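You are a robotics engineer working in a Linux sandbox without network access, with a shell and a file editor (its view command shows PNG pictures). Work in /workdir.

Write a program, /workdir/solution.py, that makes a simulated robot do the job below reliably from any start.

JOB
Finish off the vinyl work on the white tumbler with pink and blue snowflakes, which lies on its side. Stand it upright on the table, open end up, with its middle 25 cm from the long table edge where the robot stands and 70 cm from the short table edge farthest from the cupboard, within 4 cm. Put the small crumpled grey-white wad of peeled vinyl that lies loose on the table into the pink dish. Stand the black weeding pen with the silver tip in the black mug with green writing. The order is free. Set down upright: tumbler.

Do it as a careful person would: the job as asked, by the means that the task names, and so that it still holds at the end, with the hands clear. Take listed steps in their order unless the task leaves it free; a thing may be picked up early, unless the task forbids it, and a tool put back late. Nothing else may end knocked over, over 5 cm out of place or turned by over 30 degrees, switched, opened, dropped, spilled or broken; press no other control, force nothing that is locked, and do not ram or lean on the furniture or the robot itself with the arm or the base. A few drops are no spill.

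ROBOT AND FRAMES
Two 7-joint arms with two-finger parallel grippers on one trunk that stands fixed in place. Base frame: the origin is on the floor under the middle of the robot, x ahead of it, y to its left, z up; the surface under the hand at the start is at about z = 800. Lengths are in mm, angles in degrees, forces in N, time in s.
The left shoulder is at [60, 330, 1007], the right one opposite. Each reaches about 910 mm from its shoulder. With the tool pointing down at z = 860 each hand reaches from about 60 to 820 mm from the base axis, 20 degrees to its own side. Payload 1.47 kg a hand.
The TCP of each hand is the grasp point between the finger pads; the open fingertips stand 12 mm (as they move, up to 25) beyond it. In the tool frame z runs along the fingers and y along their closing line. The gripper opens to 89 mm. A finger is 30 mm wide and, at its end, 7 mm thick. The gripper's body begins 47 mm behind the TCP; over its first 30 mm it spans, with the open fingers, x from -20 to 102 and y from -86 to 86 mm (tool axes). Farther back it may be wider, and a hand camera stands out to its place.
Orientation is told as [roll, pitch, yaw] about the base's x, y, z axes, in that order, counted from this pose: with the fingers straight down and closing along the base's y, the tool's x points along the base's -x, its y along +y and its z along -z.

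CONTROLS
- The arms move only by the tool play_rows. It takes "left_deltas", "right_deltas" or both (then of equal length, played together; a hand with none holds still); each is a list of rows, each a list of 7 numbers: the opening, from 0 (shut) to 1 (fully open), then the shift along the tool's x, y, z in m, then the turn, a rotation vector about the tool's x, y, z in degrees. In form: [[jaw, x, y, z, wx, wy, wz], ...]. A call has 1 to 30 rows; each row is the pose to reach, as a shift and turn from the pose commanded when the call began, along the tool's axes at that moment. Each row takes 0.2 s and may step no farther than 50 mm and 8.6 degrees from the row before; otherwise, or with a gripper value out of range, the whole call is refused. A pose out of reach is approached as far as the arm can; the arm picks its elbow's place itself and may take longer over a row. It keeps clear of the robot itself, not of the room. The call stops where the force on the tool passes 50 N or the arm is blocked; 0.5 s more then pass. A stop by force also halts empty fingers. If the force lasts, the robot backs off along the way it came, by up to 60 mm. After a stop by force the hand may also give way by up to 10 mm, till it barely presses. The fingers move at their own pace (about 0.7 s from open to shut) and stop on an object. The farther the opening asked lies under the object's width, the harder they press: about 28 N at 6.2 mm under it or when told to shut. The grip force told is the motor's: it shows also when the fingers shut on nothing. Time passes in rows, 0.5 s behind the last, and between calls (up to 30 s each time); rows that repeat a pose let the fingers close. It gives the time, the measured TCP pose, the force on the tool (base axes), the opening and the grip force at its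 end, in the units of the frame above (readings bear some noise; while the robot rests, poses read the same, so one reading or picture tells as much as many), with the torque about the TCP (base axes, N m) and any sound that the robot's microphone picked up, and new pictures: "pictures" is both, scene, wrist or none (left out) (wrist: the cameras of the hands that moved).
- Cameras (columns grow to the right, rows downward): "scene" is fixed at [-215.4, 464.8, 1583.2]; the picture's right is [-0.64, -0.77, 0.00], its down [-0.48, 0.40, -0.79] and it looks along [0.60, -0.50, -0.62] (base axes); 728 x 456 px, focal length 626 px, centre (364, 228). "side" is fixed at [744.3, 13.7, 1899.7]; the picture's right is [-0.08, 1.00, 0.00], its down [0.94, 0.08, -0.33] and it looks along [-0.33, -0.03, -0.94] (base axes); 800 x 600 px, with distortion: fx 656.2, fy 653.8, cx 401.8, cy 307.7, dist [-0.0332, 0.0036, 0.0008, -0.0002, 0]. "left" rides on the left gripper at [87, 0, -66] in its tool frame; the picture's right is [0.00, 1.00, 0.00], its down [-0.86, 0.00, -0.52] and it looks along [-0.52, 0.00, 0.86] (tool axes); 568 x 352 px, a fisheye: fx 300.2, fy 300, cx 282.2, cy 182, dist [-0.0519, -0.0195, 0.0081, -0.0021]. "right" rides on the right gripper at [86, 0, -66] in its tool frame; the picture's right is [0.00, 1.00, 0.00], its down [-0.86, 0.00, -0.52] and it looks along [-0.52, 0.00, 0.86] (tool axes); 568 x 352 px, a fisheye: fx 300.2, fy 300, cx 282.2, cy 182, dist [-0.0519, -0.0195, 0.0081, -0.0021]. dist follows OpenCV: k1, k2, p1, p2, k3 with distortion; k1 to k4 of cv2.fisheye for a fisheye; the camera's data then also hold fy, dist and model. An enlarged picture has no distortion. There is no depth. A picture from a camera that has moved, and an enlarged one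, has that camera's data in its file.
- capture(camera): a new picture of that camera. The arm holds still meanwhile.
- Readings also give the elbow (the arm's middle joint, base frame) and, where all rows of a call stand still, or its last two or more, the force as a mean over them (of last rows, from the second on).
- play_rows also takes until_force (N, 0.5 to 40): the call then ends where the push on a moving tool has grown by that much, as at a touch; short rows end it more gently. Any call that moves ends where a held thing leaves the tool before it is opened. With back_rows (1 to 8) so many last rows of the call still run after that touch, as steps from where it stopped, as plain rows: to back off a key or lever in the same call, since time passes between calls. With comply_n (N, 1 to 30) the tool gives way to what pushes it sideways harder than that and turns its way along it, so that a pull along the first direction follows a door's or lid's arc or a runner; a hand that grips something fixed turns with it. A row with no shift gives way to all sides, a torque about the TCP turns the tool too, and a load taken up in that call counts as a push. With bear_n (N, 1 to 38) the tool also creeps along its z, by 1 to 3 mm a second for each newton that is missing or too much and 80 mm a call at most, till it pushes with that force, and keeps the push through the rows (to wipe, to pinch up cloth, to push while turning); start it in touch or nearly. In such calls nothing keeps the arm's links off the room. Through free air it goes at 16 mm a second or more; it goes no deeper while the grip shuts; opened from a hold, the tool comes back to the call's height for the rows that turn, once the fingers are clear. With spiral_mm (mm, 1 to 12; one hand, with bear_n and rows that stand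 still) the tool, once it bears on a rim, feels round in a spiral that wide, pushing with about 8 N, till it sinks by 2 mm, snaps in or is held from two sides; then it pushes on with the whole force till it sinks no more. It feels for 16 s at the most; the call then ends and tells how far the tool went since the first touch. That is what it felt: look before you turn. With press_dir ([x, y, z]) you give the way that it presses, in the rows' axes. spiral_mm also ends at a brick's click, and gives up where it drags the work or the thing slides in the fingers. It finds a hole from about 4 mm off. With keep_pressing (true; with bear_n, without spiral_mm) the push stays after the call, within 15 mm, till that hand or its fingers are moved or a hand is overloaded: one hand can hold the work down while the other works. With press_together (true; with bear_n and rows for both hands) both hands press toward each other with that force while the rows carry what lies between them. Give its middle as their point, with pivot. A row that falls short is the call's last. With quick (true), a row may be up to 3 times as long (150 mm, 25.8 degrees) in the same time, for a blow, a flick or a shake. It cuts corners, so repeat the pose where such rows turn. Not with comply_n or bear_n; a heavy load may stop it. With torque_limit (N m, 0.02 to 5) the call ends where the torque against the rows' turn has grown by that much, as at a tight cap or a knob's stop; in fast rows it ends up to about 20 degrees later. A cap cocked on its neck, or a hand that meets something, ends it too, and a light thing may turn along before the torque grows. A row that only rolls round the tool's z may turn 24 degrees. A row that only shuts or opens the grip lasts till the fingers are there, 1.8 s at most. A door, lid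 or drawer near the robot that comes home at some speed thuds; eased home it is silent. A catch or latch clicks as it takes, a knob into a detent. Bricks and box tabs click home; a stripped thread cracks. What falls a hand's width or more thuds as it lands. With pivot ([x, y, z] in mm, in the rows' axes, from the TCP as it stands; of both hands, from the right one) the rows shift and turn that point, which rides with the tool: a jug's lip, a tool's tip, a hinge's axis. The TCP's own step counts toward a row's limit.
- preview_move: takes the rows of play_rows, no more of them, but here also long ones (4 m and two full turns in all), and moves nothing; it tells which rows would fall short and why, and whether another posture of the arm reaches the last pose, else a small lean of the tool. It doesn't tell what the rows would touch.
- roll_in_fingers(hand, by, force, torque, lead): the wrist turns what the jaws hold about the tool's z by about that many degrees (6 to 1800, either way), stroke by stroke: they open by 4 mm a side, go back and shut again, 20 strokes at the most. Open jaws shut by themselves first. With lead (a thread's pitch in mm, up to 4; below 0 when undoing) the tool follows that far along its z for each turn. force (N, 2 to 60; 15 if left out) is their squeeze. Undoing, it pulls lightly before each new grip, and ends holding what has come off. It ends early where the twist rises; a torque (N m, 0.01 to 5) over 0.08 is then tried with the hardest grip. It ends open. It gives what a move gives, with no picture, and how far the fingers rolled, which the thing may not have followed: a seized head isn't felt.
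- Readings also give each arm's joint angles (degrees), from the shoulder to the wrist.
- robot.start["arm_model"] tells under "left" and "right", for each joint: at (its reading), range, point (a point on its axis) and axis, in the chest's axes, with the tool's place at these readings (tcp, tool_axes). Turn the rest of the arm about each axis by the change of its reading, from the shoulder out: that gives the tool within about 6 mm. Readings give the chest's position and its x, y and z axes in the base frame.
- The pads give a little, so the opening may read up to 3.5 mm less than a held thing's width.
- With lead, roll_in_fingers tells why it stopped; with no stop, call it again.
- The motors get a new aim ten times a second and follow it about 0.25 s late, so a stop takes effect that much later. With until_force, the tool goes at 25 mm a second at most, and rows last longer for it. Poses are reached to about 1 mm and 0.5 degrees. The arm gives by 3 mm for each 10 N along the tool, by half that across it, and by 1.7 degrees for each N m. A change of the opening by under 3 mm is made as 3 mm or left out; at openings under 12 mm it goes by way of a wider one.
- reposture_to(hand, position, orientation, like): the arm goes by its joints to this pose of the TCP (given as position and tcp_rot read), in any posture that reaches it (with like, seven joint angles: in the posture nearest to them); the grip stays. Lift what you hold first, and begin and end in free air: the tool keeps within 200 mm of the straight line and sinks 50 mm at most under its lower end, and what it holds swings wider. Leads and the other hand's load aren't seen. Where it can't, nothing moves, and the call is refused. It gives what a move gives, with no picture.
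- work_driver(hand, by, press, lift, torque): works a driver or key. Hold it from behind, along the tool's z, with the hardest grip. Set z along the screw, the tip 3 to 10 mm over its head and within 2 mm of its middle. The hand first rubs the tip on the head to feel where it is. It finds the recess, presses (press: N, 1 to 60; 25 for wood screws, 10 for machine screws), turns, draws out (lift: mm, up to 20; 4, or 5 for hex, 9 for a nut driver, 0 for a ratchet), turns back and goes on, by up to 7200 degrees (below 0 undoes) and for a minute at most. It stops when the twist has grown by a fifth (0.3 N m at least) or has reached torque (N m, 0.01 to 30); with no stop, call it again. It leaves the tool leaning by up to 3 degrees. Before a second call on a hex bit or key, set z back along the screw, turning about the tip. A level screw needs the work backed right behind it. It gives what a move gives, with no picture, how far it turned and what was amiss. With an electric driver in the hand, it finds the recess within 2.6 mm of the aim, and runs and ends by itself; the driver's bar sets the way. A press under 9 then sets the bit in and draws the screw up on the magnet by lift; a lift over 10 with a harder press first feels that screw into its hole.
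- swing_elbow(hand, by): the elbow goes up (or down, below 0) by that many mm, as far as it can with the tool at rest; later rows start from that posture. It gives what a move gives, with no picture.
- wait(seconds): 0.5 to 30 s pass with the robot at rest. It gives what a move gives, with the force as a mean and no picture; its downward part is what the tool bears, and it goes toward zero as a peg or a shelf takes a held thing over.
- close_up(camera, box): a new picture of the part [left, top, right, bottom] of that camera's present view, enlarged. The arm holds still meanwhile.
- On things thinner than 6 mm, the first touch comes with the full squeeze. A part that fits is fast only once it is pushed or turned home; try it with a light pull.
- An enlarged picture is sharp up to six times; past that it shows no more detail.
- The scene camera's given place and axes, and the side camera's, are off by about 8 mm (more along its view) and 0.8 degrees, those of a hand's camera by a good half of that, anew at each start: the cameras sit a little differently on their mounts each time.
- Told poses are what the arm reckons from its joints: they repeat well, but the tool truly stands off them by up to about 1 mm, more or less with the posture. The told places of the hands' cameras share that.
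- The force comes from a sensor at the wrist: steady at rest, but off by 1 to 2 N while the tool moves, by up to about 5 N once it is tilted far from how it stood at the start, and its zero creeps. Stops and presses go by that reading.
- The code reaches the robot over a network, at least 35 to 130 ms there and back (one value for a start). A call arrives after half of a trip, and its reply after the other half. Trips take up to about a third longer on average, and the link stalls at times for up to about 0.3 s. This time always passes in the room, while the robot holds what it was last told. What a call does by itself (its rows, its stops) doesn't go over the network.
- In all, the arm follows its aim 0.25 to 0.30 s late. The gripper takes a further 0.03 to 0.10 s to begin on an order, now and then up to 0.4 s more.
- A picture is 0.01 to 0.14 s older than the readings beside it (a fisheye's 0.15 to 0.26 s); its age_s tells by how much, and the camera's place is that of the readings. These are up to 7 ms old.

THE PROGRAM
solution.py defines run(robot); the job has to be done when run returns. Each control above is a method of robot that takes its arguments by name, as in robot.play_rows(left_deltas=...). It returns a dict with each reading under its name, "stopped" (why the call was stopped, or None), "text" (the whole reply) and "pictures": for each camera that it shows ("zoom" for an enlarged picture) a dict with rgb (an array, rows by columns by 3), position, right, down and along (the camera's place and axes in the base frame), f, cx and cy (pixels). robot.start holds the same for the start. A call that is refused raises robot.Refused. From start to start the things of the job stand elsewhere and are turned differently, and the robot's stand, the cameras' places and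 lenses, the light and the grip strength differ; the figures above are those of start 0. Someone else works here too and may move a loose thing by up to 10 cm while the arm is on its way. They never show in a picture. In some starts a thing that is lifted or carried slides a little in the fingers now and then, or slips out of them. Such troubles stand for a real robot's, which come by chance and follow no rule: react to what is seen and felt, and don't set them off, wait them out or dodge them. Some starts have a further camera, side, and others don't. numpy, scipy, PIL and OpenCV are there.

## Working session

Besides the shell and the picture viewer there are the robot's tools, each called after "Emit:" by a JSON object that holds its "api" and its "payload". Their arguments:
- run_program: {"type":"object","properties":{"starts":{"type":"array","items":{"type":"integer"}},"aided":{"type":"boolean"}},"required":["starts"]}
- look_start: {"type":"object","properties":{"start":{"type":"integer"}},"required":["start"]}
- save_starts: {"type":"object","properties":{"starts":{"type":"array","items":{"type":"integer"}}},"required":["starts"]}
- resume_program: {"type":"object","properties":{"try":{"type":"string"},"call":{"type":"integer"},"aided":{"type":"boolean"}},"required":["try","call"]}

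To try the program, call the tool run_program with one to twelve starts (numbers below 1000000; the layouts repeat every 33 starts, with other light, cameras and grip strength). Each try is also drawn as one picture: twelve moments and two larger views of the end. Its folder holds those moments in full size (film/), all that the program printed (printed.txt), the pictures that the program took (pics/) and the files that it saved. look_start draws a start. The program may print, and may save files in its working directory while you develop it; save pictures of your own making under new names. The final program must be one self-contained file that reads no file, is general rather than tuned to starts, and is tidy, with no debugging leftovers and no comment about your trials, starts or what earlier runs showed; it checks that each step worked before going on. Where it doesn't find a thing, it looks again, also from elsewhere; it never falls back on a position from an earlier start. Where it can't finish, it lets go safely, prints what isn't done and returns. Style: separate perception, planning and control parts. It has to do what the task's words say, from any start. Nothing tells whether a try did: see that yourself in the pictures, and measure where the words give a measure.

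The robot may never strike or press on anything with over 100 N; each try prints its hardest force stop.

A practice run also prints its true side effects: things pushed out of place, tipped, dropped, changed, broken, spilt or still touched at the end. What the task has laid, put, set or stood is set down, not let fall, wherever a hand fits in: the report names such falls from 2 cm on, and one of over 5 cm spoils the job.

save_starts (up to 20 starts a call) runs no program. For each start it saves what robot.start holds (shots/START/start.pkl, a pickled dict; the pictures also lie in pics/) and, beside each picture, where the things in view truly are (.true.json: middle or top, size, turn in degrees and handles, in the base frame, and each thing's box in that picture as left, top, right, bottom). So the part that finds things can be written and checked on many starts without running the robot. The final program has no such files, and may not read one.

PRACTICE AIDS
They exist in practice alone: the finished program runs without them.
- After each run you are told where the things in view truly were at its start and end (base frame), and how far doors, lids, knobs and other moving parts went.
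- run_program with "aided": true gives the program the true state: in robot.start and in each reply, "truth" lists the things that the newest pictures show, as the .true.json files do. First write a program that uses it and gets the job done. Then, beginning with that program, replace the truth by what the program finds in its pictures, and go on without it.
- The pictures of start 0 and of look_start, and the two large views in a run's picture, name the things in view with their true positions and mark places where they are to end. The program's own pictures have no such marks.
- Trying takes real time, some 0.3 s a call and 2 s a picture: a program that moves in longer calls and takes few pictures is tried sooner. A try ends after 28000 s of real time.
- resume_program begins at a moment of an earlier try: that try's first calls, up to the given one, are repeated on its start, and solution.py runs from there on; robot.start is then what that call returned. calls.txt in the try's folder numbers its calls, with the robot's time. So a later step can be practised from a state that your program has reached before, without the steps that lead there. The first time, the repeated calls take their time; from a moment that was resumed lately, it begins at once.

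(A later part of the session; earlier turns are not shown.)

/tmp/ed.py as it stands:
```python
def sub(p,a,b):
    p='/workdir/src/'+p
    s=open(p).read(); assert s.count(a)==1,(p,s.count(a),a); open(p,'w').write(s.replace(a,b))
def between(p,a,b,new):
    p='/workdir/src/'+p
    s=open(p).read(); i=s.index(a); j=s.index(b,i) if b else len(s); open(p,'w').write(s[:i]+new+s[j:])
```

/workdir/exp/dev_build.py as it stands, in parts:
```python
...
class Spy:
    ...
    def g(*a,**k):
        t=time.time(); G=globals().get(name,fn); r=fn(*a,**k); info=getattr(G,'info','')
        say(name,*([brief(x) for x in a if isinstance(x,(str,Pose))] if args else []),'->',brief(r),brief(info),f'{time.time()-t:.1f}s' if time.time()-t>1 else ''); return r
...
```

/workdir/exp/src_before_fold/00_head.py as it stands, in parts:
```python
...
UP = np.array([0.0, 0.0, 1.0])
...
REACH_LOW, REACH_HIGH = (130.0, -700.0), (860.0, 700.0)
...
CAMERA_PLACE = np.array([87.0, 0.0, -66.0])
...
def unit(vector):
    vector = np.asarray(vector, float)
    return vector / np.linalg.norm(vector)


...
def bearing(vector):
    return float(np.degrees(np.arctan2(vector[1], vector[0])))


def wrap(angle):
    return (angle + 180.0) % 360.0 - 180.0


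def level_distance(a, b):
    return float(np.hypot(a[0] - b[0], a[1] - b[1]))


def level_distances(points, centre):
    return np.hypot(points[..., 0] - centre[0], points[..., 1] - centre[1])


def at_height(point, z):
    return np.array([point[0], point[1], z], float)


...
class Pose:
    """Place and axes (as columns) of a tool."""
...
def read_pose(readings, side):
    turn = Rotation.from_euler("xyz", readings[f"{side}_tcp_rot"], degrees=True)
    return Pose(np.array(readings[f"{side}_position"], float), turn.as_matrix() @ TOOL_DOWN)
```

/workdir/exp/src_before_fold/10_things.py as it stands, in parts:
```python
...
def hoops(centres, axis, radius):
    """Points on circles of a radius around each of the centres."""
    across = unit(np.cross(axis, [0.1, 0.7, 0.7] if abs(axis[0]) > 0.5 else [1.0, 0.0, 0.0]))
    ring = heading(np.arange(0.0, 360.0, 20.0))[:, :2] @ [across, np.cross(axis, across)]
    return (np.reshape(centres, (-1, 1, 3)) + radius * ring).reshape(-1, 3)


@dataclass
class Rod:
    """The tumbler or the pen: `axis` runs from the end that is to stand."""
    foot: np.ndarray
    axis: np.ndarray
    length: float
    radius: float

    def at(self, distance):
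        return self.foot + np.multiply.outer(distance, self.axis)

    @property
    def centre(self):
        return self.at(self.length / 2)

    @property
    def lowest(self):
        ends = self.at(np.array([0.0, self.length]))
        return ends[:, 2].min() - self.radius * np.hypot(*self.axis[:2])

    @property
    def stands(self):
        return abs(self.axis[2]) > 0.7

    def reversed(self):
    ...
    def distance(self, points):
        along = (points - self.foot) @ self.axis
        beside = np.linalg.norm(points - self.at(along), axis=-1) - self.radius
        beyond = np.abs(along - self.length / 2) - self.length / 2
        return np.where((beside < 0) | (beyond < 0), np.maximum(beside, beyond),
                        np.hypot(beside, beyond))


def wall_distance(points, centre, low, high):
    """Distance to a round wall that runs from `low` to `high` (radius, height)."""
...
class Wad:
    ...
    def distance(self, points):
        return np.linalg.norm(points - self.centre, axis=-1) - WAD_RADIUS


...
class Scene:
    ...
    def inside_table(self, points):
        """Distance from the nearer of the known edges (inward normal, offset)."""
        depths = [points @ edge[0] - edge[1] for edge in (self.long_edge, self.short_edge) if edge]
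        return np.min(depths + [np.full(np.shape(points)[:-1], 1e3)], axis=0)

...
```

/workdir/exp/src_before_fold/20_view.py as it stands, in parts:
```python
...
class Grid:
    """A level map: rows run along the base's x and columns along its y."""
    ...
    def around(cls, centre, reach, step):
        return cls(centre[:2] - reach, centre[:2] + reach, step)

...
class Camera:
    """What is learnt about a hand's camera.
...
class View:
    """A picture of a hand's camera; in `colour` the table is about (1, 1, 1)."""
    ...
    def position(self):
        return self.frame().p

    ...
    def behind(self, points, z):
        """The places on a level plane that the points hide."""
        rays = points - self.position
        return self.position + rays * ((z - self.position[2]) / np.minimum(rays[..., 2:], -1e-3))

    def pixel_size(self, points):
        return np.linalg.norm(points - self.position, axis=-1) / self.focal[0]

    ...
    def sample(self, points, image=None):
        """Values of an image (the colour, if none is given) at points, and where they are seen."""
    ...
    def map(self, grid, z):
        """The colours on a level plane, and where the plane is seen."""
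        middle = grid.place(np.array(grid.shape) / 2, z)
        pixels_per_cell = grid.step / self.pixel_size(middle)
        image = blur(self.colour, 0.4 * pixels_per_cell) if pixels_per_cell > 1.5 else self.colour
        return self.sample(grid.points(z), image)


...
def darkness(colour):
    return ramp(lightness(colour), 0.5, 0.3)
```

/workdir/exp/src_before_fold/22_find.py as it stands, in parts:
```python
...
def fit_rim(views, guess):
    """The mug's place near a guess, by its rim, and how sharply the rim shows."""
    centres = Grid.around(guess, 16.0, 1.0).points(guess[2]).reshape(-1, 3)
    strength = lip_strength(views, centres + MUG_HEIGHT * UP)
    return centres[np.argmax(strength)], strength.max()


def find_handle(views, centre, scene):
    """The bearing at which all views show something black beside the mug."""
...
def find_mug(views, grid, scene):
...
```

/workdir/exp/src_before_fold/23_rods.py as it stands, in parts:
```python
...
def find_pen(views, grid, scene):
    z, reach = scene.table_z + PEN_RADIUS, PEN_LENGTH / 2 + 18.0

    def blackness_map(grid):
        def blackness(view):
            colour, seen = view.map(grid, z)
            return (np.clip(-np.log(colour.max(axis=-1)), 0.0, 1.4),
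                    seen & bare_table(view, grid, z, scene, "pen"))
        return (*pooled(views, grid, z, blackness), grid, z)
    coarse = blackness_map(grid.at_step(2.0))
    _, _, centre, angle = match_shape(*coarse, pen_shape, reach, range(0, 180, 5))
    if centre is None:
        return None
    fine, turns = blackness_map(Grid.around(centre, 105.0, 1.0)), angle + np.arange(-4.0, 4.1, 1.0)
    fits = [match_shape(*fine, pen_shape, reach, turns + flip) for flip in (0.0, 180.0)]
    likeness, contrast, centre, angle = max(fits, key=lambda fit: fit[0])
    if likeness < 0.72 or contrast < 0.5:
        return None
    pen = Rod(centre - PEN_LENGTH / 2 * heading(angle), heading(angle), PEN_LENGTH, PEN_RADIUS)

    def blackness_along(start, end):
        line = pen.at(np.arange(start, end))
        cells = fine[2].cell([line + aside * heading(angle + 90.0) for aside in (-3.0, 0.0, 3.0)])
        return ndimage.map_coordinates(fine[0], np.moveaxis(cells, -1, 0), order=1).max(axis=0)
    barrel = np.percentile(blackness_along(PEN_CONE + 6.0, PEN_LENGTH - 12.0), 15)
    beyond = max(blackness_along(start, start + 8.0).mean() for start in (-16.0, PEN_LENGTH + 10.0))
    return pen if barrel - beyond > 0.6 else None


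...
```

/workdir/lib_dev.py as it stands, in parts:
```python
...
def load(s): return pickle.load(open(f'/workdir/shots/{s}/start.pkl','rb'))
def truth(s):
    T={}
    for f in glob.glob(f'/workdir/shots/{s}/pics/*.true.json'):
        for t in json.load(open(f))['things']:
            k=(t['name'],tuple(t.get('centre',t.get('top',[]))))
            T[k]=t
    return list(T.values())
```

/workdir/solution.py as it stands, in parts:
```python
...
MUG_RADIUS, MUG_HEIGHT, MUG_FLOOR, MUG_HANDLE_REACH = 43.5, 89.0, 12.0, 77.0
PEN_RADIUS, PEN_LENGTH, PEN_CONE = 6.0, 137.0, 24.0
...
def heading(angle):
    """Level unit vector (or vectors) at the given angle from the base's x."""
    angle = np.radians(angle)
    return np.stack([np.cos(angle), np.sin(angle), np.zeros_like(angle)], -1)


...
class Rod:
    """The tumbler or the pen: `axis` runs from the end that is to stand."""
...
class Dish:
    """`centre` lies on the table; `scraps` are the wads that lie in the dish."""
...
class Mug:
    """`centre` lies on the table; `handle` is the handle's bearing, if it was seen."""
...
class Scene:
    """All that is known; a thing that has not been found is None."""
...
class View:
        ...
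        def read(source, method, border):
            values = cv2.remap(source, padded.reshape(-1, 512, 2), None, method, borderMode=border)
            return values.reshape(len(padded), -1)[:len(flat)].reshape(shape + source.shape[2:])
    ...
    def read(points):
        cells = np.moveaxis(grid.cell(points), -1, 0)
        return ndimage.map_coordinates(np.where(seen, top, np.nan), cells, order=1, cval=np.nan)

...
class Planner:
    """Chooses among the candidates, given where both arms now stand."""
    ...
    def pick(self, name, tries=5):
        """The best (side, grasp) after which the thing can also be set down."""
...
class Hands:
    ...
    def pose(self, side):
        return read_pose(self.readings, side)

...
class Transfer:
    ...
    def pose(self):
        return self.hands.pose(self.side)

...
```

```bash
cd /workdir; cat lib_dev.py | head -40; cat > dev/pp.py <<'E'
import sys,pickle,time
sys.path.insert(0,'.')
import glob
src=''.join(open(f).read() for f in sorted(glob.glob('src/*.py')))
exec(src)
np.set_printoptions(precision=1,suppress=True,linewidth=200)
start=pickle.load(open('shots/0/start.pkl','rb'))
def mk(pc,pb,mug,h,dish=(508,-186),tum=(638,113,-22)):
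    sc=Scene(); sc.long_edge=(np.array([1.,0,0]),180.); sc.short_edge=(np.array([0,1.,0]),-450.)
    sc.mug=Mug(np.array([*mug,800.]),h); sc.dish=Dish(np.array([*dish,800.]))
    a=heading(pb); sc.pen=Rod(np.array([*pc,806.])-a*PEN_LENGTH/2,a,PEN_LENGTH,PEN_RADIUS)
    a=heading(tum[2]); sc.tumbler=Rod(np.array([*tum[:2],837.])-a*102,a,205.,37.)
    return sc
def show(g):
    if g is None: return None
    return f'{g.pose.p} interim={g.interim} zx={g.pose.axes[2,0]:.2f} cost={g.cost}'
if __name__=='__main__':
  for h in(-104.,None):
    for pb in(-10,0,10):
        sc=mk((313,-105),pb,(322.5,-175.5),h)
        t=time.time(); s,g=Planner(start,sc).pick('pen'); print(h,pb,s,show(g),round(time.time()-t,1))
E
python3 dev/pp.py; grep -n "def find_mug" -B45 -A40 solution.py | sed -n 1,110p
```

```text
import pickle, json, glob, os, numpy as np
def load(s): return pickle.load(open(f'/workdir/shots/{s}/start.pkl','rb'))
def truth(s):
    T={}
    for f in glob.glob(f'/workdir/shots/{s}/pics/*.true.json'):
        for t in json.load(open(f))['things']:
            k=(t['name'],tuple(t.get('centre',t.get('top',[]))))
            T[k]=t
    return list(T.values())
-104.0 -10 left [279.1 -99.  830.5] interim=True zx=0.57 cost=285.0 1.2
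-104.0 0 right [ 360.4 -105.   830.5] interim=True zx=-0.57 cost=285.0 0.9
-104.0 10 left [359.7 -96.8 830.5] interim=True zx=0.57 cost=285.0 1.4
None -10 None None 0.1
None 0 None None 0.1
None 10 None None 0.1
755-    """How clearly a thin bright ring of the mug's size shows around each centre."""
756-    ring = heading(np.arange(0.0, 360.0, 7.5))
757-    total, count = 0.0, 0.0
758-    for view in views:
759-        size = float(view.pixel_size(centres.mean(axis=0)))
760-        light = blur(np.log(lightness(view.colour)), max(0.5, 0.7 / size))
761-        gap = max(1.2, 0.8 * size)
762-        (inner, _), (lip, seen), (outer, _) = (
763-            view.sample(centres[:, None] + (MUG_RADIUS + offset * gap) * ring, light)
764-            for offset in (-3.5, -1.0, 1.0))
765-        contrast = np.tanh((lip - outer) / 0.25) + np.tanh((lip - inner) / 0.15)
766-        weight = seen / max(size, 0.7) ** 2
767-        total = total + (contrast / 2 * weight).sum(axis=1)
768-        count = count + weight.sum(axis=1)
769-    return total / (count + 1.0)
770-
771-
772-def fit_rim(views, guess):
773-    """The mug's place near a guess, by its rim, and how sharply the rim shows."""
774-    centres = Grid.around(guess, 16.0, 1.0).points(guess[2]).reshape(-1, 3)
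775-    strength = lip_strength(views, centres + MUG_HEIGHT * UP)
776-    return centres[np.argmax(strength)], strength.max()
777-
778-
779-def find_handle(views, centre, scene):
780-    """The bearing at which all views show something black beside the mug."""
781-    angles = np.arange(-180.0, 180.0, 4.0)
782-    bow = np.array([[56.0, 73.0], [65.0, 70.0], [70.0, 60.0], [70.0, 48.0], [68.0, 36.0]])
783-    points = centre + heading(angles)[:, None] * bow[:, :1] + bow[:, 1:] * UP
784-    total, count = np.zeros(len(angles)), np.zeros(len(angles))
785-    for view in views:
786-        values, seen = view.sample(points, darkness(view.colour))
787-        seen &= scene.inside_table(view.behind(points, scene.table_z)) > 3.0
788-        toward = unit((view.position - centre) * [1, 1, 0])
789-        slant = level_distance(view.position, centre) / (view.position[2] - centre[2])
790-        beside = (np.abs(np.cross(toward, heading(angles))[:, 2]) > 0.75) | (slant < 0.2)
791-        weight = seen * beside[:, None] / max(float(view.pixel_size(centre)), 0.7) ** 2
792-        total += (values * weight).sum(axis=1)
793-        count += weight.sum(axis=1)
794-    score = ndimage.gaussian_filter1d(total / (count + 0.1), 1.0, mode="wrap")
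795-    best = angles[np.argmax(score)]
796-    rival = score[np.abs(wrap(angles - best)) > 25.0].max()
797-    return float(best) if score.max() > max(0.5, rival + 0.2) else None
798-
799-
800:def find_mug(views, grid, scene):
801-    z = scene.table_z
802-    coarse = grid.at_step(8.0)
803-    score = mug_evidence(views, coarse.points(z).reshape(-1, 3)).reshape(coarse.shape)
804-    score *= scene.inside_table(coarse.points(z)) > 15.0
805-    best = (0.0, None)
806-    for evidence, guess in peaks(score, coarse, z, 0.3, 60.0, 3):
807-        centre, rim = fit_rim(views, guess)
808-        best = max(best, (evidence * rim, centre), key=lambda entry: entry[0])
809-    return Mug(best[1], find_handle(views, best[1], scene)) if best[0] > 0.16 else None
810-
811-
812-def bare_table(view, grid, z, scene, without):
813-    """Marks the cells that lie on the table and that no known thing hides from the view."""
814-    free = np.uint8(scene.inside_table(view.behind(grid.points(z), scene.table_z)) > 2.0)
815-    things = scene.things(without) + scene.look_alikes
816-    for outline in (outline for thing in things for outline in thing.outlines()):
817-        cells = grid.cell(view.behind(outline, z))[:, ::-1]
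818-        cv2.fillConvexPoly(free, cv2.convexHull(np.int32(np.clip(cells, -2e4, 2e4))), 0)
819-    return free > 0
820-
821-
822-def find_wad(views, grid, scene, expected=False):
823-    """The likeliest small crumpled grey thing on bare table; less will do where it is expected."""
824-    z = scene.table_z + WAD_HEIGHT / 2 - 1.0
825-    core, patch = ring_kernel(grid, 0.0, WAD_RADIUS + 0.5), ring_kernel(grid, 0.0, 4.5)
826-    around = np.round(19.0 / grid.step * heading(np.arange(0.0, 360.0, 22.5))[:, :2]).astype(int)
827-    points = grid.points(z)
828-    lit = scene.dish is None or level_distances(points, scene.dish.centre) > DISH_RADIUS + 4.0
829-
830-    def crumpled(view):
831-        colour, seen = view.map(grid, z)
832-        seen &= bare_table(view, grid, z, scene, "wad")
833-        size = np.maximum(view.pixel_size(points), 0.8)
834-        rough = np.minimum(roughness(colour, grid.step) * size, 0.2)
835-        smooth = blur(colour, 2.0 / grid.step)
836-        foreign = np.maximum(ramp(saturation(smooth), 0.2, 0.35),
837-                             ramp(lightness(smooth), 0.3, 0.2) * lit)
838-        patches = np.nan_to_num(kernel_mean(rough + 0.1 * foreign, seen, patch))
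839-        score = (kernel_mean(rough * (1.0 - foreign), seen, core, 0.7)
840-                 - np.max([np.roll(patches, shift, (0, 1)) for shift in around], axis=0))
```

```bash
cd /workdir; cat > dev/h.py <<'E'
import glob,re,numpy as np
rows=[]
for f in sorted(glob.glob('runs/04[0-9]_*/trace.txt')+glob.glob('runs/05*/trace.txt')):
    L=open(f).read().split('\n'); yaw=None
    for l in L:
        m=re.search(r' mug\[[^]]*\](-?\d+)/',l)
        if m: yaw=int(m.group(1)); break
    if yaw is None: continue
    hs=[re.search(r' h(\S+)',l).group(1) for l in L if l.startswith('find_mug -> Mug')]
    rows.append((f[5:17],yaw,[None if h=='None' else int((float(h)-(yaw-90)+180)%360-180) for h in hs]))
print(len(rows))
a=[r[2][0] for r in rows]; b=[r[2][1] for r in rows if len(r[2])>1]
for n,x in(('survey',a),('close',b)):
    v=np.array([e for e in x if e is not None]); print(n,'None',sum(e is None for e in x),'of',len(x),'err pct',np.percentile(np.abs(v),[50,90,100]))
print([ (r[0],r[2]) for r in rows if any(e is None or abs(e)>14 for e in r[2])][:40])
E
python3 dev/h.py; python3 - <<'E'
import lib_dev,os
print(sorted(map(int,os.listdir('/workdir/shots'))))
for t in lib_dev.truth(0): print(t['name'],t.get('centre',t.get('top')),t.get('size'),t.get('yaw'))
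E
```

```text
36
survey None 2 of 36 err pct [15. 17. 18.]
close None 19 of 36 err pct [15.  17.4 18. ]
[('046_start12/', [-15, -15]), ('046_start23/', [-13, None]), ('046_start27/', [-15, -15]), ('046_start30/', [-15, None]), ('046_start5/t', [-15, -15, -15]), ('046_start74/', [-14, None, None]), ('047_start13/', [-16, None]), ('047_start20/', [-17, None]), ('047_start23/', [-13, None, None]), ('047_start27/', [-15, -15]), ('047_start30/', [-15, -15]), ('048_start200', [-16, None, -16, -16]), ('048_start201', [-17, -9]), ('048_start202', [-15, -15]), ('048_start205', [-12, None]), ('048_start206', [-14, None]), ('048_start207', [-16, None]), ('048_start208', [-17, -17, -17]), ('048_start209', [-15, -15]), ('048_start212', [None, None, None]), ('048_start213', [-13, -17]), ('048_start214', [-18, None]), ('049_start215', [-16, None]), ('049_start216', [-16, None, None]), ('049_start217', [-16, None, None]), ('049_start219', [None, None]), ('049_start222', [-14, -18]), ('049_start223', [-16, None, -12, -12]), ('049_start224', [-17, -17]), ('049_start226', [-18, -18]), ('049_start227', [-16, None]), ('049_start229', [-14, None]), ('051_start342', [-15, -15])]
[0, 1, 2, 3, 4, 5, 6, 7, 8, 9, 10, 11, 12, 13, 14, 15, 16, 17, 18, 19, 20, 21, 22]
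snowflake tumbler [638.0, 163.0, 837.0] [74.0, 74.0, 205.0] -112.0
craft table [630.0, 150.0, 800.0] [1640.0, 860.0] -90.0
vinyl wad [478.0, 158.0, 806.0] [17.0, 17.0, 12.0] -44.0
scrap dish [357.0, 143.0, 815.0] [108.0, 108.0, 30.0] 103.0
weeding pen [248.0, 9.0, 807.0] [12.0, 16.0, 128.0] -90.0
steel mug [232.0, -333.0, 844.0] [87.0, 120.0, 89.0] -161.0
vinyl overhang [542.0, 201.0, 836.0] None None
vinyl wad [353.0, 157.0, 811.0] [17.0, 15.0, 13.0] 103.0
weeding pen button [315.0, 10.0, 806.0] None None
resin ball [502.0, 479.0, 823.0] [47.0, 46.0, 46.0] -90.0
tumbler cradle [545.0, -270.0, 821.0] [110.0, 160.0, 42.0] -90.0
eye bolt [550.0, 484.0, 808.0] [76.0, 30.0, 9.0] 100.0
```

```bash
cd /workdir; nproc; cat > dev/lay.py <<'E'
import glob,re,pickle,json,numpy as np
# layouts from spy traces: first truth of each thing
lay={}
for f in sorted(glob.glob('runs/*/log.pkl')):
    s=int(re.search(r'start(\d+)',f).group(1))
    if s%33 in lay: continue
    try: L=pickle.load(open(f,'rb'))
    except Exception as e: continue
    T={}
    for e in L:
        for t in e.get('st',{}).get('truth',[]):
            n=t['name']
            if n=='vinyl wad': continue
            T.setdefault(n,t)
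    if all(n in T for n in('weeding pen','steel mug','scrap dish','snowflake tumbler','craft table')): lay[s%33]=T
pickle.dump(lay,open('dev/lay.pkl','wb')); print(sorted(lay))
for k in sorted(lay):
    T=lay[k]; print(k,[(n[-3:],[int(v) for v in T[n].get('centre',T[n].get('top'))[:2]],int(T[n]['yaw'])) for n in('weeding pen','steel mug','scrap dish','snowflake tumbler','craft table')])
E
python3 dev/lay.py
```

```text
2
[0, 1, 2, 3, 4, 5, 6, 7, 8, 9, 10, 11, 12, 13, 14, 15, 16, 17, 18, 19, 20, 21, 22, 23, 24, 25, 26, 27, 28, 29, 30, 31, 32]
0 [('pen', [248, 9], -90), ('mug', [232, -333], -161), ('ish', [357, 143], 103), ('ler', [638, 163], -112), ('ble', [630, 150], -90)]
1 [('pen', [248, -91], -90), ('mug', [250, -459], -43), ('ish', [428, -118], 55), ('ler', [638, 63], -112), ('ble', [630, 50], -90)]
2 [('pen', [298, 9], -90), ('mug', [310, -161], 38), ('ish', [529, -63], 117), ('ler', [688, 163], -112), ('ble', [680, 150], -90)]
3 [('pen', [248, 9], -90), ('mug', [370, -220], -149), ('ish', [402, 85], 40), ('ler', [638, 163], -112), ('ble', [630, 150], -90)]
4 [('pen', [248, -41], -90), ('mug', [355, -337], -135), ('ish', [379, -131], -94), ('ler', [638, 113], -112), ('ble', [630, 100], -90)]
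5 [('pen', [248, -41], -90), ('mug', [321, -244], 69), ('ish', [574, -67], -46), ('ler', [638, 113], -112), ('ble', [630, 100], -90)]
6 [('pen', [248, -41], -90), ('mug', [242, -362], -164), ('ish', [446, 4], -14), ('ler', [638, 113], -112), ('ble', [630, 100], -90)]
7 [('pen', [298, -91], -90), ('mug', [287, -402], -134), ('ish', [605, -184], -6), ('ler', [688, 63], -112), ('ble', [680, 50], -90)]
8 [('pen', [298, -41], -90), ('mug', [368, -222], 132), ('ish', [454, 28], 69), ('ler', [688, 113], -112), ('ble', [680, 100], -90)]
9 [('pen', [298, -41], -90), ('mug', [420, -358], -70), ('ish', [591, -178], -168), ('ler', [688, 113], -112), ('ble', [680, 100], -90)]
10 [('pen', [248, -41], -90), ('mug', [253, -229], 63), ('ish', [552, -139], -48), ('ler', [638, 113], -112), ('ble', [630, 100], -90)]
11 [('pen', [248, -41], -90), ('mug', [253, -225], -127), ('ish', [429, -95], -84), ('ler', [638, 113], -112), ('ble', [630, 100], -90)]
12 [('pen', [248, -41], -90), ('mug', [323, -191], 1), ('ish', [508, -186], 9), ('ler', [638, 113], -111), ('ble', [630, 100], -90)]
13 [('pen', [248, 9], -90), ('mug', [244, -178], 6), ('ish', [396, -12], 72), ('ler', [638, 163], -112), ('ble', [630, 150], -90)]
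14 [('pen', [248, -41], -90), ('mug', [232, -199], -56), ('ish', [467, -94], -1), ('ler', [638, 113], -112), ('ble', [630, 100], -90)]
15 [('pen', [298, -91], -90), ('mug', [332, -220], 31), ('ish', [488, -134], -85), ('ler', [688, 63], -112), ('ble', [680, 50], -90)]
16 [('pen', [298, -41], -90), ('mug', [393, -186], -36), ('ish', [581, -162], -151), ('ler', [688, 113], -112), ('ble', [680, 100], -90)]
17 [('pen', [248, 9], -90), ('mug', [469, -137], 86), ('ish', [416, 33], 46), ('ler', [638, 163], -112), ('ble', [630, 150], -90)]
18 [('pen', [248, -41], -90), ('mug', [241, -259], -114), ('ish', [424, -178], -60), ('ler', [638, 113], -111), ('ble', [630, 100], -90)]
19 [('pen', [248, -91], -90), ('mug', [236, -374], -126), ('ish', [520, -216], 129), ('ler', [638, 63], -111), ('ble', [630, 50], -90)]
20 [('pen', [248, -41], -90), ('mug', [293, -221], -41), ('ish', [550, -74], 49), ('ler', [638, 113], -111), ('ble', [630, 100], -90)]
21 [('pen', [248, -41], -90), ('mug', [222, -196], -18), ('ish', [545, -89], -8), ('ler', [638, 113], -112), ('ble', [630, 100], -90)]
22 [('pen', [248, -91], -90), ('mug', [323, -293], -4), ('ish', [565, -109], -121), ('ler', [638, 63], -112), ('ble', [630, 50], -90)]
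23 [('pen', [248, 9], -90), ('mug', [259, -162], 143), ('ish', [504, -113], 23), ('ler', [638, 163], -112), ('ble', [630, 150], -90)]
24 [('pen', [248, -41], -90), ('mug', [336, -250], -168), ('ish', [573, -74], -137), ('ler', [638, 113], -112), ('ble', [630, 100], -90)]
25 [('pen', [298, 9], -90), ('mug', [346, -230], -2), ('ish', [525, -121], -130), ('ler', [688, 163], -112), ('ble', [680, 150], -90)]
26 [('pen', [248, 9], -90), ('mug', [298, -232], -165), ('ish', [388, 96], -2), ('ler', [638, 163], -112), ('ble', [630, 150], -90)]
27 [('pen', [298, 9], -90), ('mug', [422, -235], -59), ('ish', [425, 115], -67), ('ler', [688, 163], -111), ('ble', [680, 150], -90)]
28 [('pen', [248, -41], -90), ('mug', [235, -292], 28), ('ish', [437, -41], 129), ('ler', [638, 113], -112), ('ble', [630, 100], -90)]
29 [('pen', [248, -91], -90), ('mug', [349, -305], 74), ('ish', [390, 14], 119), ('ler', [638, 63], -112), ('ble', [630, 50], -90)]
30 [('pen', [248, -141], -90), ('mug', [382, -265], -71), ('ish', [400, -99], 34), ('ler', [638, 13], -112), ('ble', [630, 0], -90)]
31 [('pen', [298, 9], -90), ('mug', [409, -244], 16), ('ish', [588, -124], 169), ('ler', [688, 163], -112), ('ble', [680, 150], -90)]
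32 [('pen', [298, -91], -90), ('mug', [405, -328], 52), ('ish', [484, -41], -34), ('ler', [688, 63], -112), ('ble', [680, 50], -90)]
```

```bash
cd /workdir; cat > dev/pmc.py <<'E'
import sys,pickle,time,glob
src=''.join(open(f).read() for f in sorted(glob.glob('src/*.py')))
exec(src)
np.set_printoptions(precision=0,suppress=True,linewidth=200)
start=pickle.load(open('shots/0/start.pkl','rb'))
lay=pickle.load(open('dev/lay.pkl','rb'))
def scene_of(k):
    T=lay[k]; sc=Scene(); tb=T['craft table']; tp=tb.get('centre',tb.get('top'))
    sc.long_edge=(np.array([1.,0,0]),tp[0]-450.+20); sc.short_edge=(np.array([0,-1.,0]),-(tp[1]+820.))
    m=T['steel mug']; h=m['yaw']-105.; sc.mug=Mug(at_height(np.array(m['centre'])-16.5*heading(m['yaw']-90.),800.),h)
    sc.dish=Dish(at_height(T['scrap dish']['centre'],800.))
    t=T['snowflake tumbler']; a=heading(t['yaw']+90.); sc.tumbler=Rod(np.array(t['centre'])-a*102,a,205.,37.)
    return sc,np.array(T['weeding pen']['centre'])
def cases(seed,n,far,turn):
    rng=np.random.default_rng(seed); out=0
    while out<n:
        k=int(rng.integers(33)); sc,p=scene_of(k)
        c=at_height(p+rng.uniform(30,far)*heading(rng.uniform(0,360)),806.); a=heading(rng.uniform(-turn,turn))
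        sc.pen=Rod(c-a*PEN_LENGTH/2,a,PEN_LENGTH,PEN_RADIUS); pts=sc.pen.at(np.linspace(0,137,30))
        gaps=[t.distance(pts).min()-6 for t in(sc.mug,sc.dish)]
        if min(gaps)<3 or level_distances(pts,sc.mug.centre).min()<45 or level_distances(pts,sc.dish.centre).min()<50 or sc.inside_table(c)<15: continue
        if min(gaps)>60: continue
        out+=1; yield k,sc,gaps
if __name__=='__main__':
    seed,n,far,turn=map(int,sys.argv[1:5]); res={'proper':0,'interim':0,'none':0}; t=time.time()
    for k,sc,gaps in cases(seed,n,far,turn):
        s,g=Planner(start,sc).pick('pen')
        r='none' if g is None else 'interim' if g.interim else 'proper'; res[r]+=1
        if g is None: print(k,sc.pen.centre[:2],round(bearing(sc.pen.axis)),'mug',sc.mug.centre[:2],int(wrap(sc.mug.handle)),'dish',sc.dish.centre[:2],'gaps',np.array(gaps),flush=True)
    print(res,time.time()-t)
E
(OMP_NUM_THREADS=1 python3 dev/pmc.py 1 120 100 30 > /tmp/a.txt &  OMP_NUM_THREADS=1 python3 dev/pmc.py 2 120 180 180 > /tmp/b.txt; wait); cat /tmp/a.txt /tmp/b.txt
```

```text
{'proper': 106, 'interim': 14, 'none': 0} 276.52826833724976
13 [405.  39.] -15 mug [ 242. -162.] -99 dish [396. -12.] gaps [190.   5.]
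12 [ 282. -134.] -138 mug [ 323. -175.] -104 dish [ 508. -186.] gaps [  8. 142.]
26 [342. 135.] 39 mug [ 302. -248.] 90 dish [388.  96.] gaps [257.  11.]
{'proper': 96, 'interim': 21, 'none': 3} 273.52571296691895
```

```bash
cd /workdir; cat > dev/hs.py <<'E'
import sys,pickle,time,glob,re
src=''.join(open(f).read() for f in sorted(glob.glob('src/*.py')))
exec(src)
def load(run):
    L=pickle.load(open(f'runs/{run}/log.pkl','rb')); cams,z,(le,se)=pickle.load(open(f'runs/{run}/cal.pkl','rb'))
    C={s:Camera(s,*cams[s]) for s in cams}
    sc=Scene(); sc.table_z=z; sc.long_edge=le; sc.short_edge=se
    def V(e): return View(e['pic'],C[e['cam']],read_pose(e['st'],e['cam']),e['st'][e['cam']+'_grip_width'])
    return L,sc,V
def truth(L,name):
    for e in L:
        for t in e['st'].get('truth',[]):
            if t['name']==name: return t
def scores(views,centre,scene):
    angles = np.arange(-180.0, 180.0, 4.0)
    bow = np.array([[56.0, 73.0], [65.0, 70.0], [70.0, 60.0], [70.0, 48.0], [68.0, 36.0]])
    points = centre + heading(angles)[:, None] * bow[:, :1] + bow[:, 1:] * UP
    total, count = np.zeros(len(angles)), np.zeros(len(angles))
    for view in views:
        values, seen = view.sample(points, darkness(view.colour))
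        seen &= scene.inside_table(view.behind(points, scene.table_z)) > 3.0
        toward = unit((view.position - centre) * [1, 1, 0])
        slant = level_distance(view.position, centre) / (view.position[2] - centre[2])
        beside = (np.abs(np.cross(toward, heading(angles))[:, 2]) > 0.75) | (slant < 0.2)
        weight = seen * beside[:, None] / max(float(view.pixel_size(centre)), 0.7) ** 2
        total += (values * weight).sum(axis=1)
        count += weight.sum(axis=1)
    return angles,total,count
if __name__=='__main__':
  out={}
  for run in sorted(r[5:-8] for r in glob.glob('runs/*/cal.pkl')):
    run=run.rstrip('/')
    if int(run[:3])<40: continue
    try: L,sc,V=load(run)
    except Exception as e: continue
    m=truth(L,'steel mug'); 
    n=next((i for i,e in enumerate(L) if 'sweep' not in e['tag']),len(L))
    if m is None or n<10: continue
    views=[V(e) for e in L[:n]]
    c=at_height(np.array(m['centre'])-16.5*heading(m['yaw']-90.),sc.table_z); c,_=fit_rim(views,c)
    close=[V(e) for e in L if 'mug' in e['tag'] and 'zoom' in e['tag']][:1]
    out[run]=(wrap(m['yaw']-105.),scores(views,c,sc),scores(close,c,sc) if close else None)
  pickle.dump(out,open('dev/hs.pkl','wb')); print(len(out))
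E
time python3 dev/hs.py; python3 - <<'E'
import pickle,numpy as np
np.set_printoptions(precision=2,suppress=True,linewidth=220)
o=pickle.load(open('/workdir/dev/hs.pkl','rb'))
for r in('048_start212','049_start219','049_start229'):
    h,(a,t,c),_=o[r]; print(r,h); print(' '.join(f'{int(x)}:{y:.2f}/{z:.0f}' for x,y,z in list(zip(a,t/(c+.1),c*10))[::3]))
E
```

```text
36
048_start212 -161.0
-180:0.00/0 -168:0.00/0 -156:0.00/0 -144:0.00/2 -132:0.00/0 -120:0.00/13 -108:0.00/32 -96:0.00/51 -84:0.00/61 -72:0.00/84 -60:0.00/84 -48:0.00/46 -36:0.00/58 -24:0.00/58 -12:0.00/58 0:0.00/58 12:0.00/35 24:0.00/12 36:0.00/12 48:0.00/38 60:0.00/38 72:0.00/38 84:0.00/38 96:0.00/31 108:0.00/17 120:0.00/7 132:0.00/0 144:0.11/10 156:0.00/2 168:0.00/0
049_start219 -123.0
-180:0.00/0 -168:0.00/0 -156:0.00/0 -144:0.00/0 -132:0.00/0 -120:0.00/0 -108:0.00/4 -96:0.00/21 -84:0.00/44 -72:0.00/98 -60:0.00/84 -48:0.00/50 -36:0.00/67 -24:0.00/67 -12:0.00/67 0:0.00/39 12:0.00/17 24:0.00/17 36:0.00/0 48:0.00/35 60:0.00/35 72:0.00/35 84:0.00/25 96:0.00/11 108:0.00/0 120:0.00/0 132:0.00/0 144:0.00/0 156:0.00/0 168:0.00/0
049_start229 -89.0
-180:0.00/65 -168:0.00/65 -156:0.00/88 -144:0.00/64 -132:0.00/64 -120:0.00/85 -108:0.00/100 -96:0.31/100 -84:0.28/77 -72:0.05/88 -60:0.00/88 -48:0.00/121 -36:0.00/94 -24:0.00/67 -12:0.00/77 0:0.00/75 12:0.00/65 24:0.00/58 36:0.00/35 48:0.00/35 60:0.00/56 72:0.00/71 84:0.00/71 96:0.00/48 108:0.00/48 120:0.00/48 132:0.00/72 144:0.00/50 156:0.00/24 168:0.00/65
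real	0m22.136s
user	0m20.392s
sys	0m1.295s
```

```bash
cd /workdir; python3 - <<'E'
import pickle,numpy as np
o=pickle.load(open('/workdir/dev/hs.pkl','rb'))
wrap=lambda a:(a+180)%360-180
for which in(1,2):
  worst=[];ns=[]
  for r,v in o.items():
    if v[which] is None: continue
    a,t,c=v[which]; clear=(c>1.0)&(t/(c+.1)<0.04)
    poss=a[~clear]; worst.append(np.abs(wrap(poss-v[0])).min()); ns.append(len(poss))
  print(sorted(np.round(worst))[-6:],sorted(ns))
E
grep -n "handle" src/*.py exp/spy.py; cat dev/ed.py
```

```text
[np.float64(2.0), np.float64(2.0), np.float64(2.0), np.float64(2.0), np.float64(2.0), np.float64(2.0)] [7, 9, 11, 11, 11, 13, 13, 14, 14, 15, 15, 16, 16, 18, 18, 18, 19, 19, 20, 29, 29, 30, 30, 31, 31, 32, 33, 34, 42, 43, 46, 50, 53, 56, 57, 63]
[np.float64(2.0), np.float64(2.0), np.float64(2.0), np.float64(2.0), np.float64(2.0), np.float64(2.0)] [48, 48, 48, 48, 50, 50, 50, 52, 52, 52, 52, 53, 54, 54, 54, 55, 55, 56, 58, 58, 59, 62, 62, 63, 63, 64, 64, 64, 64, 65, 65, 66, 68, 70, 72, 77]
src/10_things.py:116:    """`centre` lies on the table; `handle` is the handle's bearing, if it was seen."""
src/10_things.py:118:    handle: float = None
src/10_things.py:122:        if self.handle is not None:
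src/10_things.py:123:            bow = [self.centre + reach * heading(self.handle) + height * UP
src/10_things.py:132:        if self.handle is None:
src/10_things.py:133:            handle = wall_distance(points, self.centre, (radius, 0.0), (radius, 66.0)) - 16.0
src/10_things.py:135:            foot = self.centre + radius * heading(self.handle)
src/10_things.py:136:            handle = wall_distance(points, foot, (0.0, 0.0), (0.0, 66.0)) - 16.0
src/10_things.py:137:        return np.minimum(wall, handle)
src/22_find.py:126:def find_handle(views, centre, scene):
src/22_find.py:156:    return Mug(best[1], find_handle(views, best[1], scene)) if best[0] > 0.16 else None
src/51_job.py:252:        self.handled, self.done, self.doubted = set(), set(), set()
src/51_job.py:285:            self.handled.add(name)
src/51_job.py:288:        if name in self.handled:
exp/spy.py:29:    if isinstance(x,Mug): return f'Mug{x.centre} h{x.handle}'
def sub(p,a,b):
    p='/workdir/src/'+p
    s=open(p).read(); assert s.count(a)==1,(p,s.count(a),a); open(p,'w').write(s.replace(a,b))
def between(p,a,b,new):
    p='/workdir/src/'+p
    s=open(p).read(); i=s.index(a); j=s.index(b,i) if b else len(s); open(p,'w').write(s[:i]+new+s[j:])
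```

```bash
cd /workdir; python3 - <<'E'
exec(open('dev/ed.py').read())
between('10_things.py','@dataclass\nclass Mug:','@dataclass\nclass Scene','''@dataclass
class Mug:
    """`centre` lies on the table; `handle` holds the bearings at which the handle may be."""
    centre: np.ndarray
    handle: np.ndarray

    def outlines(self):
        parts = [hoops([self.centre, self.centre + MUG_HEIGHT * UP], UP, MUG_RADIUS + 4.0)]
        if len(self.handle) == 1:
            bow = [self.centre + reach * heading(self.handle[0]) + height * UP
                   for reach in (MUG_RADIUS, MUG_HANDLE_REACH - 8.0) for height in (15.0, 80.0)]
            parts.append(hoops(bow, UP, 11.0))
        return parts

    def distance(self, points):
        radius = MUG_RADIUS - 2.0
        wall = wall_distance(points, self.centre, (radius, 0.0), (radius, MUG_HEIGHT - 2.0)) - 2.0
        ways = heading(self.handle)
        nearest = ways[np.argmax((points - self.centre) @ ways.T, axis=-1)]
        foot = self.centre + (MUG_HANDLE_REACH - 16.0) * nearest
        return np.minimum(wall, wall_distance(points, foot, (0.0, 0.0), (0.0, 66.0)) - 16.0)


''')
sub('22_find.py','''    """The bearing at which all views show something black beside the mug."""''',
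'''    """The bearing at which all views show something black beside the mug.

    Where none stands out, it gives all those that are not seen to be clear.
    """''')
between('22_find.py','''    score = ndimage.gaussian_filter1d(total / (count + 0.1), 1.0, mode="wrap")''','def find_mug','''    dark = total / (count + 0.1)
    score = ndimage.gaussian_filter1d(dark, 1.0, mode="wrap")
    best = angles[np.argmax(score)]
    rival = score[np.abs(wrap(angles - best)) > 25.0].max()
    if score.max() > max(0.5, rival + 0.2):
        return np.array([best])
    unclear = (dark > 0.04) | (count < 1.0)
    return angles[unclear] if unclear.sum() > 1 else angles


''')
sub('22_find.py','''    return Mug(best[1], find_handle(views, best[1], scene)) if best[0] > 0.16 else None
''','''    likeness, centre = best
    if likeness <= 0.16:
        return None
    handle = find_handle(views, centre, scene)
    if scene.mug is not None and level_distance(scene.mug.centre, centre) < 10.0:
        handle = min(scene.mug.handle, handle, key=len)
    return Mug(centre, handle)
''')
E
sed -i 's/h{x.handle}/h{x.handle[0] if len(x.handle)==1 else "x%d"%len(x.handle)}/' exp/spy.py
sed -i 's/-90.),800.),h)/-90.),800.),np.array([h]))/; s/int(wrap(sc.mug.handle))/int(wrap(sc.mug.handle[0]))/' dev/pmc.py
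sed -n 638,646p solution.py; grep -n "np.arange(-12" -B2 -A2 src/21_table.py; cat runs/050_start342/pics/183_zoom.json; cat runs/050_start342/pics/182_right.json; grep -n "def pooled" -A22 solution.py; grep -n "def match_shape" -A40 solution.py; grep -n "def pen_shape" -A12 solution.py
```

```text
        near = np.abs(offsets - offsets[np.argmax(scores)]) <= 6.0
        return np.average(offsets[near], weights=np.maximum(scores[near], 1e-6) ** 2)

    offsets, along = np.arange(SURVEY_LOW[0], 450.0), np.arange(-500.0, 800.0, 10.0)[:, None]
    guesses = [(step(heading(turn), offsets, along * heading(turn + 90.0)), turn)
              for turn in np.arange(-12.0, 12.1, 0.2)]
    scores, turn = max(guesses, key=lambda guess: guess[0].max())
    if scores.max() < 0.2:
        return None, None
111-    offsets, along = np.arange(SURVEY_LOW[0], 450.0), np.arange(-500.0, 800.0, 10.0)[:, None]
112-    guesses = [(step(heading(turn), offsets, along * heading(turn + 90.0)), turn)
113:              for turn in np.arange(-12.0, 12.1, 0.2)]
114-    scores, turn = max(guesses, key=lambda guess: guess[0].max())
115-    if scores.max() < 0.2:
{"position": [290.9, 28.2, 1074.3], "right": [0.8421, -0.5393, -0.0005], "down": [-0.5171, -0.8079, 0.2827], "along": [-0.1528, -0.2378, -0.9593], "f": 794.2, "cx": 284.5, "cy": 290.1, "age_s": 0.208}{"position": [290.7, 28.2, 1074.3], "right": [0.8422, -0.5391, 0.0002], "down": [-0.5171, -0.8079, 0.2828], "along": [-0.1523, -0.2382, -0.9592], "f": 300.2, "cx": 282.2, "cy": 182.0, "fy": 300.0, "dist": [-0.0519, -0.0195, 0.0081, -0.0021], "model": "fisheye", "age_s": 0.214}606:def pooled(views, grid, z, feature):
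607-    """Mean of the maps `feature(view)` gives, nearer views counting more; and where it is seen."""
608-    total, weights = np.zeros(grid.shape), np.zeros(grid.shape)
609-    for view in views:
610-        values, seen = feature(view)
611-        weight = seen / np.maximum(view.pixel_size(grid.points(z)), 0.8) ** 3
612-        total += np.where(seen, values, 0.0) * weight
613-        weights += weight
614-    return np.float32(total / (weights + 1e-9)), weights > 0.03
615-
616-
617-def find_edges(views, z):
618-    """The table's edge at the robot and the one to its left, as (inward normal, offset)."""
619-    grid = Grid(SURVEY_LOW, SURVEY_HIGH, 2.0)
620-
621-    def stone(view):
622-        colour, seen = view.map(grid, z)
623-        warmth = np.log(colour[..., 0] / colour[..., 2])
624-        return ramp(lightness(colour), 0.35, 0.85) * ramp(warmth, 0.4, 0.1), seen
625-    top, seen = pooled(views, grid, z, stone)
626-
627-    def read(points):
628-        cells = np.moveaxis(grid.cell(points), -1, 0)
889:def match_shape(values, seen, grid, z, shape, reach, angles):
890-    """The best place of a level shape, as (likeness, contrast, centre, angle).
891-
892-    `shape(along, across)` gives the expected value and the weight of each cell within `reach`.
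893-    """
894-    size = int(reach / grid.step)
895-    offsets = np.moveaxis(np.indices((2 * size + 1,) * 2) - size, 0, -1) * grid.step
896-    seen = np.float32(seen)
897-    values = np.float32(values) * seen
898-
899-    def spread(image, kernel):
900-        return cv2.filter2D(image, -1, np.float32(kernel), borderType=cv2.BORDER_CONSTANT)
901-    best = (0.0, 0.0, None, None)
902-    for angle in angles:
903-        model, weight = shape(offsets @ heading(angle)[:2], offsets @ heading(angle + 90.0)[:2])
904-        weight = weight / weight.sum()
905-        share = spread(seen, weight) + 1e-6
906-        mean, model_mean = spread(values, weight) / share, spread(seen, weight * model) / share
907-        both = spread(values, weight * model) / share - mean * model_mean
908-        variance = np.abs(spread(values ** 2, weight) / share - mean ** 2) + 0.005
909-        model_variance = spread(seen, weight * model ** 2) / share - model_mean ** 2
910-        model_variance = np.maximum(model_variance, 1e-3)
911-        likeness = both / np.sqrt(variance * model_variance) * ramp(share, 0.4, 0.7)
912-        cell = tuple(best_cell(likeness))
913-        if likeness[cell] > best[0]:
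914-            best = (float(likeness[cell]), float(both[cell] / model_variance[cell]),
915-                    grid.place(cell, z), float(angle))
916-    return best
917-
918-
919-def pen_shape(along, across):
920-    """The pen's darkness from above, with the tip toward negative `along`."""
921-    from_tip, across = along + PEN_LENGTH / 2, np.abs(across)
922-    radius = np.interp(from_tip, [-1, 0, 12, PEN_CONE, 126, 128, PEN_LENGTH - 1, PEN_LENGTH + 1],
923-                       [-2, 1.2, 4.2, PEN_RADIUS, PEN_RADIUS, 4, 4, -2])
924-    shade = np.interp(from_tip, [PEN_CONE - 1, PEN_CONE + 1], [0.45, 1.0])
925-    clip = (from_tip > 85.0) & (from_tip < 127.0) & (across > PEN_RADIUS) & (across < 11.0)
926-    counted = (across < 16.0) & (np.abs(along) < PEN_LENGTH / 2 + 16.0) & ~clip
927-    weight = counted * (1.0 + 2.0 * (np.abs(along) > 42.0))
928-    return shade * ramp(across, radius + 1.0, radius - 1.0), weight
929-
919:def pen_shape(along, across):
920-    """The pen's darkness from above, with the tip toward negative `along`."""
921-    from_tip, across = along + PEN_LENGTH / 2, np.abs(across)
922-    radius = np.interp(from_tip, [-1, 0, 12, PEN_CONE, 126, 128, PEN_LENGTH - 1, PEN_LENGTH + 1],
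923-                       [-2, 1.2, 4.2, PEN_RADIUS, PEN_RADIUS, 4, 4, -2])
924-    shade = np.interp(from_tip, [PEN_CONE - 1, PEN_CONE + 1], [0.45, 1.0])
925-    clip = (from_tip > 85.0) & (from_tip < 127.0) & (across > PEN_RADIUS) & (across < 11.0)
926-    counted = (across < 16.0) & (np.abs(along) < PEN_LENGTH / 2 + 16.0) & ~clip
927-    weight = counted * (1.0 + 2.0 * (np.abs(along) > 42.0))
928-    return shade * ramp(across, radius + 1.0, radius - 1.0), weight
929-
930-
931-def find_pen(views, grid, scene):
```

```bash
cd /workdir; sed -i '113s/^ */               /' src/21_table.py; cat > dev/pn.py <<'E'
import sys,pickle,time,glob,re,json
from PIL import Image
src=''.join(open(f).read() for f in sorted(glob.glob('src/*.py')))
src=src.replace("    if likeness < 0.72 or contrast < 0.5:","    print('     fit',centre.round(),angle,round(likeness,2),round(contrast,2))\n    if likeness < 0.72 or contrast < 0.5:").replace("    return pen if barrel - beyond > 0.6","    print('     barrel',round(barrel,2),round(beyond,2))\n    return pen if barrel - beyond > 0.6")
exec(src)
cams,z,(le,se)=pickle.load(open('runs/051_start342/cal.pkl','rb'))
C={s:Camera(s,*cams[s]) for s in cams}
sc=Scene(); sc.table_z=z; sc.long_edge=le; sc.short_edge=se
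sc.mug=Mug(np.array([322.5,-175.5,z]),np.array([-104.])); sc.dish=Dish(np.array([508,-186,z]))
def V(name,side):
    d='runs/050_start342/pics/'; p=json.load(open(d+name+'.json')); p['rgb']=np.array(Image.open(d+name+'.png').convert('RGB'))
    n=int(name[:3]); w=json.load(open(d+(f'{n-1:03d}_{side}' if 'zoom' in name else name)+'.json'))
    cam=np.column_stack([w[k] for k in('right','down','along')]); ct=np.column_stack([[0,1,0],[-0.857,0,-0.515],[-0.515,0,0.857]])
    ax=Rotation.from_matrix(cam@ct.T).as_matrix()
    return View(p,C[side],Pose(np.array(w['position'])-ax@CAMERA_PLACE,ax),88.8)
if __name__=='__main__':
  for n,side in((182,'right'),(186,'right'),(194,'right'),(202,'right'),(266,'left'),(270,'left'),(276,'left'),(338,'left')):
    w=V(f'{n}_{side}',side); c=V(f'{n+1}_zoom',side); print(n,w.position.round())
    f=find_pen([c],Grid.around(np.array([250,-40,806.]),117,1.),sc); print('  close',f and f.centre.round())
    f=find_pen([w],Grid.around(np.array([250,-40,806.]),260,1.5),sc); print('  wide',f and f.centre.round())
  vs=[V(f'{n}_{s}',s) for s,ns in(('left',(204,217,220,223,226,233)),('right',(205,241,244,247,251,257))) for n in ns]
  f=find_pen(vs,Grid(REACH_LOW, REACH_HIGH, 2.0),sc); print('sweep',f and f.centre.round())
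E
python3 dev/pn.py
```

```text
182 [ 291.   29. 1072.]
     fit [ 273. -112.  807.] 12.0 0.72 0.8
     barrel 0.03 0.0
  close None
     fit [ 318. -104.  807.] 12.0 0.84 1.08
     barrel 1.4 0.04
  wide [ 318. -104.  807.]
186 [ 377.  -53. 1073.]
     fit [ 317. -106.  807.] 12.0 0.88 1.09
     barrel 1.38 0.02
  close [ 317. -106.  807.]
     fit [ 317. -105.  807.] 12.0 0.86 1.0
     barrel 1.4 0.12
  wide [ 317. -105.  807.]
194 [ 318. -104. 1084.]
     fit [ 319. -107.  807.] 12.0 0.88 1.05
     barrel 1.4 0.11
  close [ 319. -107.  807.]
     fit [ 319. -107.  807.] 12.0 0.87 0.96
     barrel 1.4 0.21
  wide [ 319. -107.  807.]
202 [ 319. -104. 1083.]
     fit [ 317. -104.  807.] 12.0 0.87 1.09
     barrel 1.4 0.08
  close [ 317. -104.  807.]
     fit [ 317. -104.  807.] 12.0 0.86 1.04
     barrel 1.4 0.17
  wide [ 317. -104.  807.]
266 [ 312. -104. 1097.]
     fit [ 316. -103.  807.] 12.0 0.87 1.09
     barrel 1.4 0.07
  close [ 316. -103.  807.]
     fit [ 318. -105.  807.] 12.0 0.86 1.05
     barrel 1.4 0.09
  wide [ 318. -105.  807.]
270 [ 458.  -57. 1055.]
     fit [ 318. -106.  807.] 12.0 0.85 1.04
     barrel 1.38 0.1
  close [ 318. -106.  807.]
     fit [ 318. -105.  807.] 12.0 0.85 1.01
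     barrel 1.4 0.09
  wide [ 318. -105.  807.]
276 [ 314. -102. 1097.]
     fit [ 318. -103.  807.] 12.0 0.87 1.09
     barrel 1.4 0.08
  close [ 318. -103.  807.]
     fit [ 317. -105.  807.] 12.0 0.86 1.04
     barrel 1.4 0.09
  wide [ 317. -105.  807.]
338 [ 459.  -55. 1055.]
     fit [ 318. -104.  807.] 12.0 0.85 1.05
     barrel 1.33 0.11
  close [ 318. -104.  807.]
     fit [ 319. -105.  807.] 12.0 0.85 1.01
     barrel 1.4 0.12
  wide [ 319. -105.  807.]
     fit [ 317. -106.  807.] 12.0 0.87 0.97
     barrel 1.34 0.16
sweep [ 317. -106.  807.]
```

```bash
cd /workdir; cat > dev/pn2.py <<'E'
exec(open('dev/pn.py').read().split("if __name__")[0])
keep=sc.mug
for n,side in((178,'right'),(331,'left'),(343,'left'),(352,'left'),(360,'left'),(598,'left'),(606,'left'),(614,'left')):
    c=V(f'{n+1}_zoom',side); sc.mug=None
    m=find_mug([c],Grid.around(np.array([322.5,-175.5,845]),136,105/90),sc); print(n,c.position.round(),m and (m.centre.round(),m.handle if len(m.handle)==1 else len(m.handle)))
    sc.mug=keep; m=find_mug([c],Grid.around(np.array([322.5,-175.5,845]),136,105/90),sc); print('   with earlier:',m and m.handle)
E
python3 dev/pn2.py
```

```text
178 [ 465.  -92. 1116.] (array([ 322., -176.,  801.]), array([92.]))
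   with earlier: [-104.]
331 [ 314. -102. 1095.] (array([ 322., -174.,  801.]), 61)
   with earlier: [-104.]
343 [ 315. -101. 1096.] (array([ 324., -176.,  801.]), 73)
   with earlier: [-104.]
352 [ 312. -101. 1095.] (array([ 322., -174.,  801.]), 59)
   with earlier: [-104.]
360 [ 313. -102. 1097.] (array([ 322., -176.,  801.]), 60)
   with earlier: [-104.]
598 [ 354.   -3. 1127.] (array([ 322., -172.,  801.]), 50)
   with earlier: [-104.]
606 [ 354.   -4. 1127.] (array([ 322., -172.,  801.]), 50)
   with earlier: [-104.]
614 [ 355.   -4. 1126.] (array([ 322., -172.,  801.]), 48)
   with earlier: [-104.]
```

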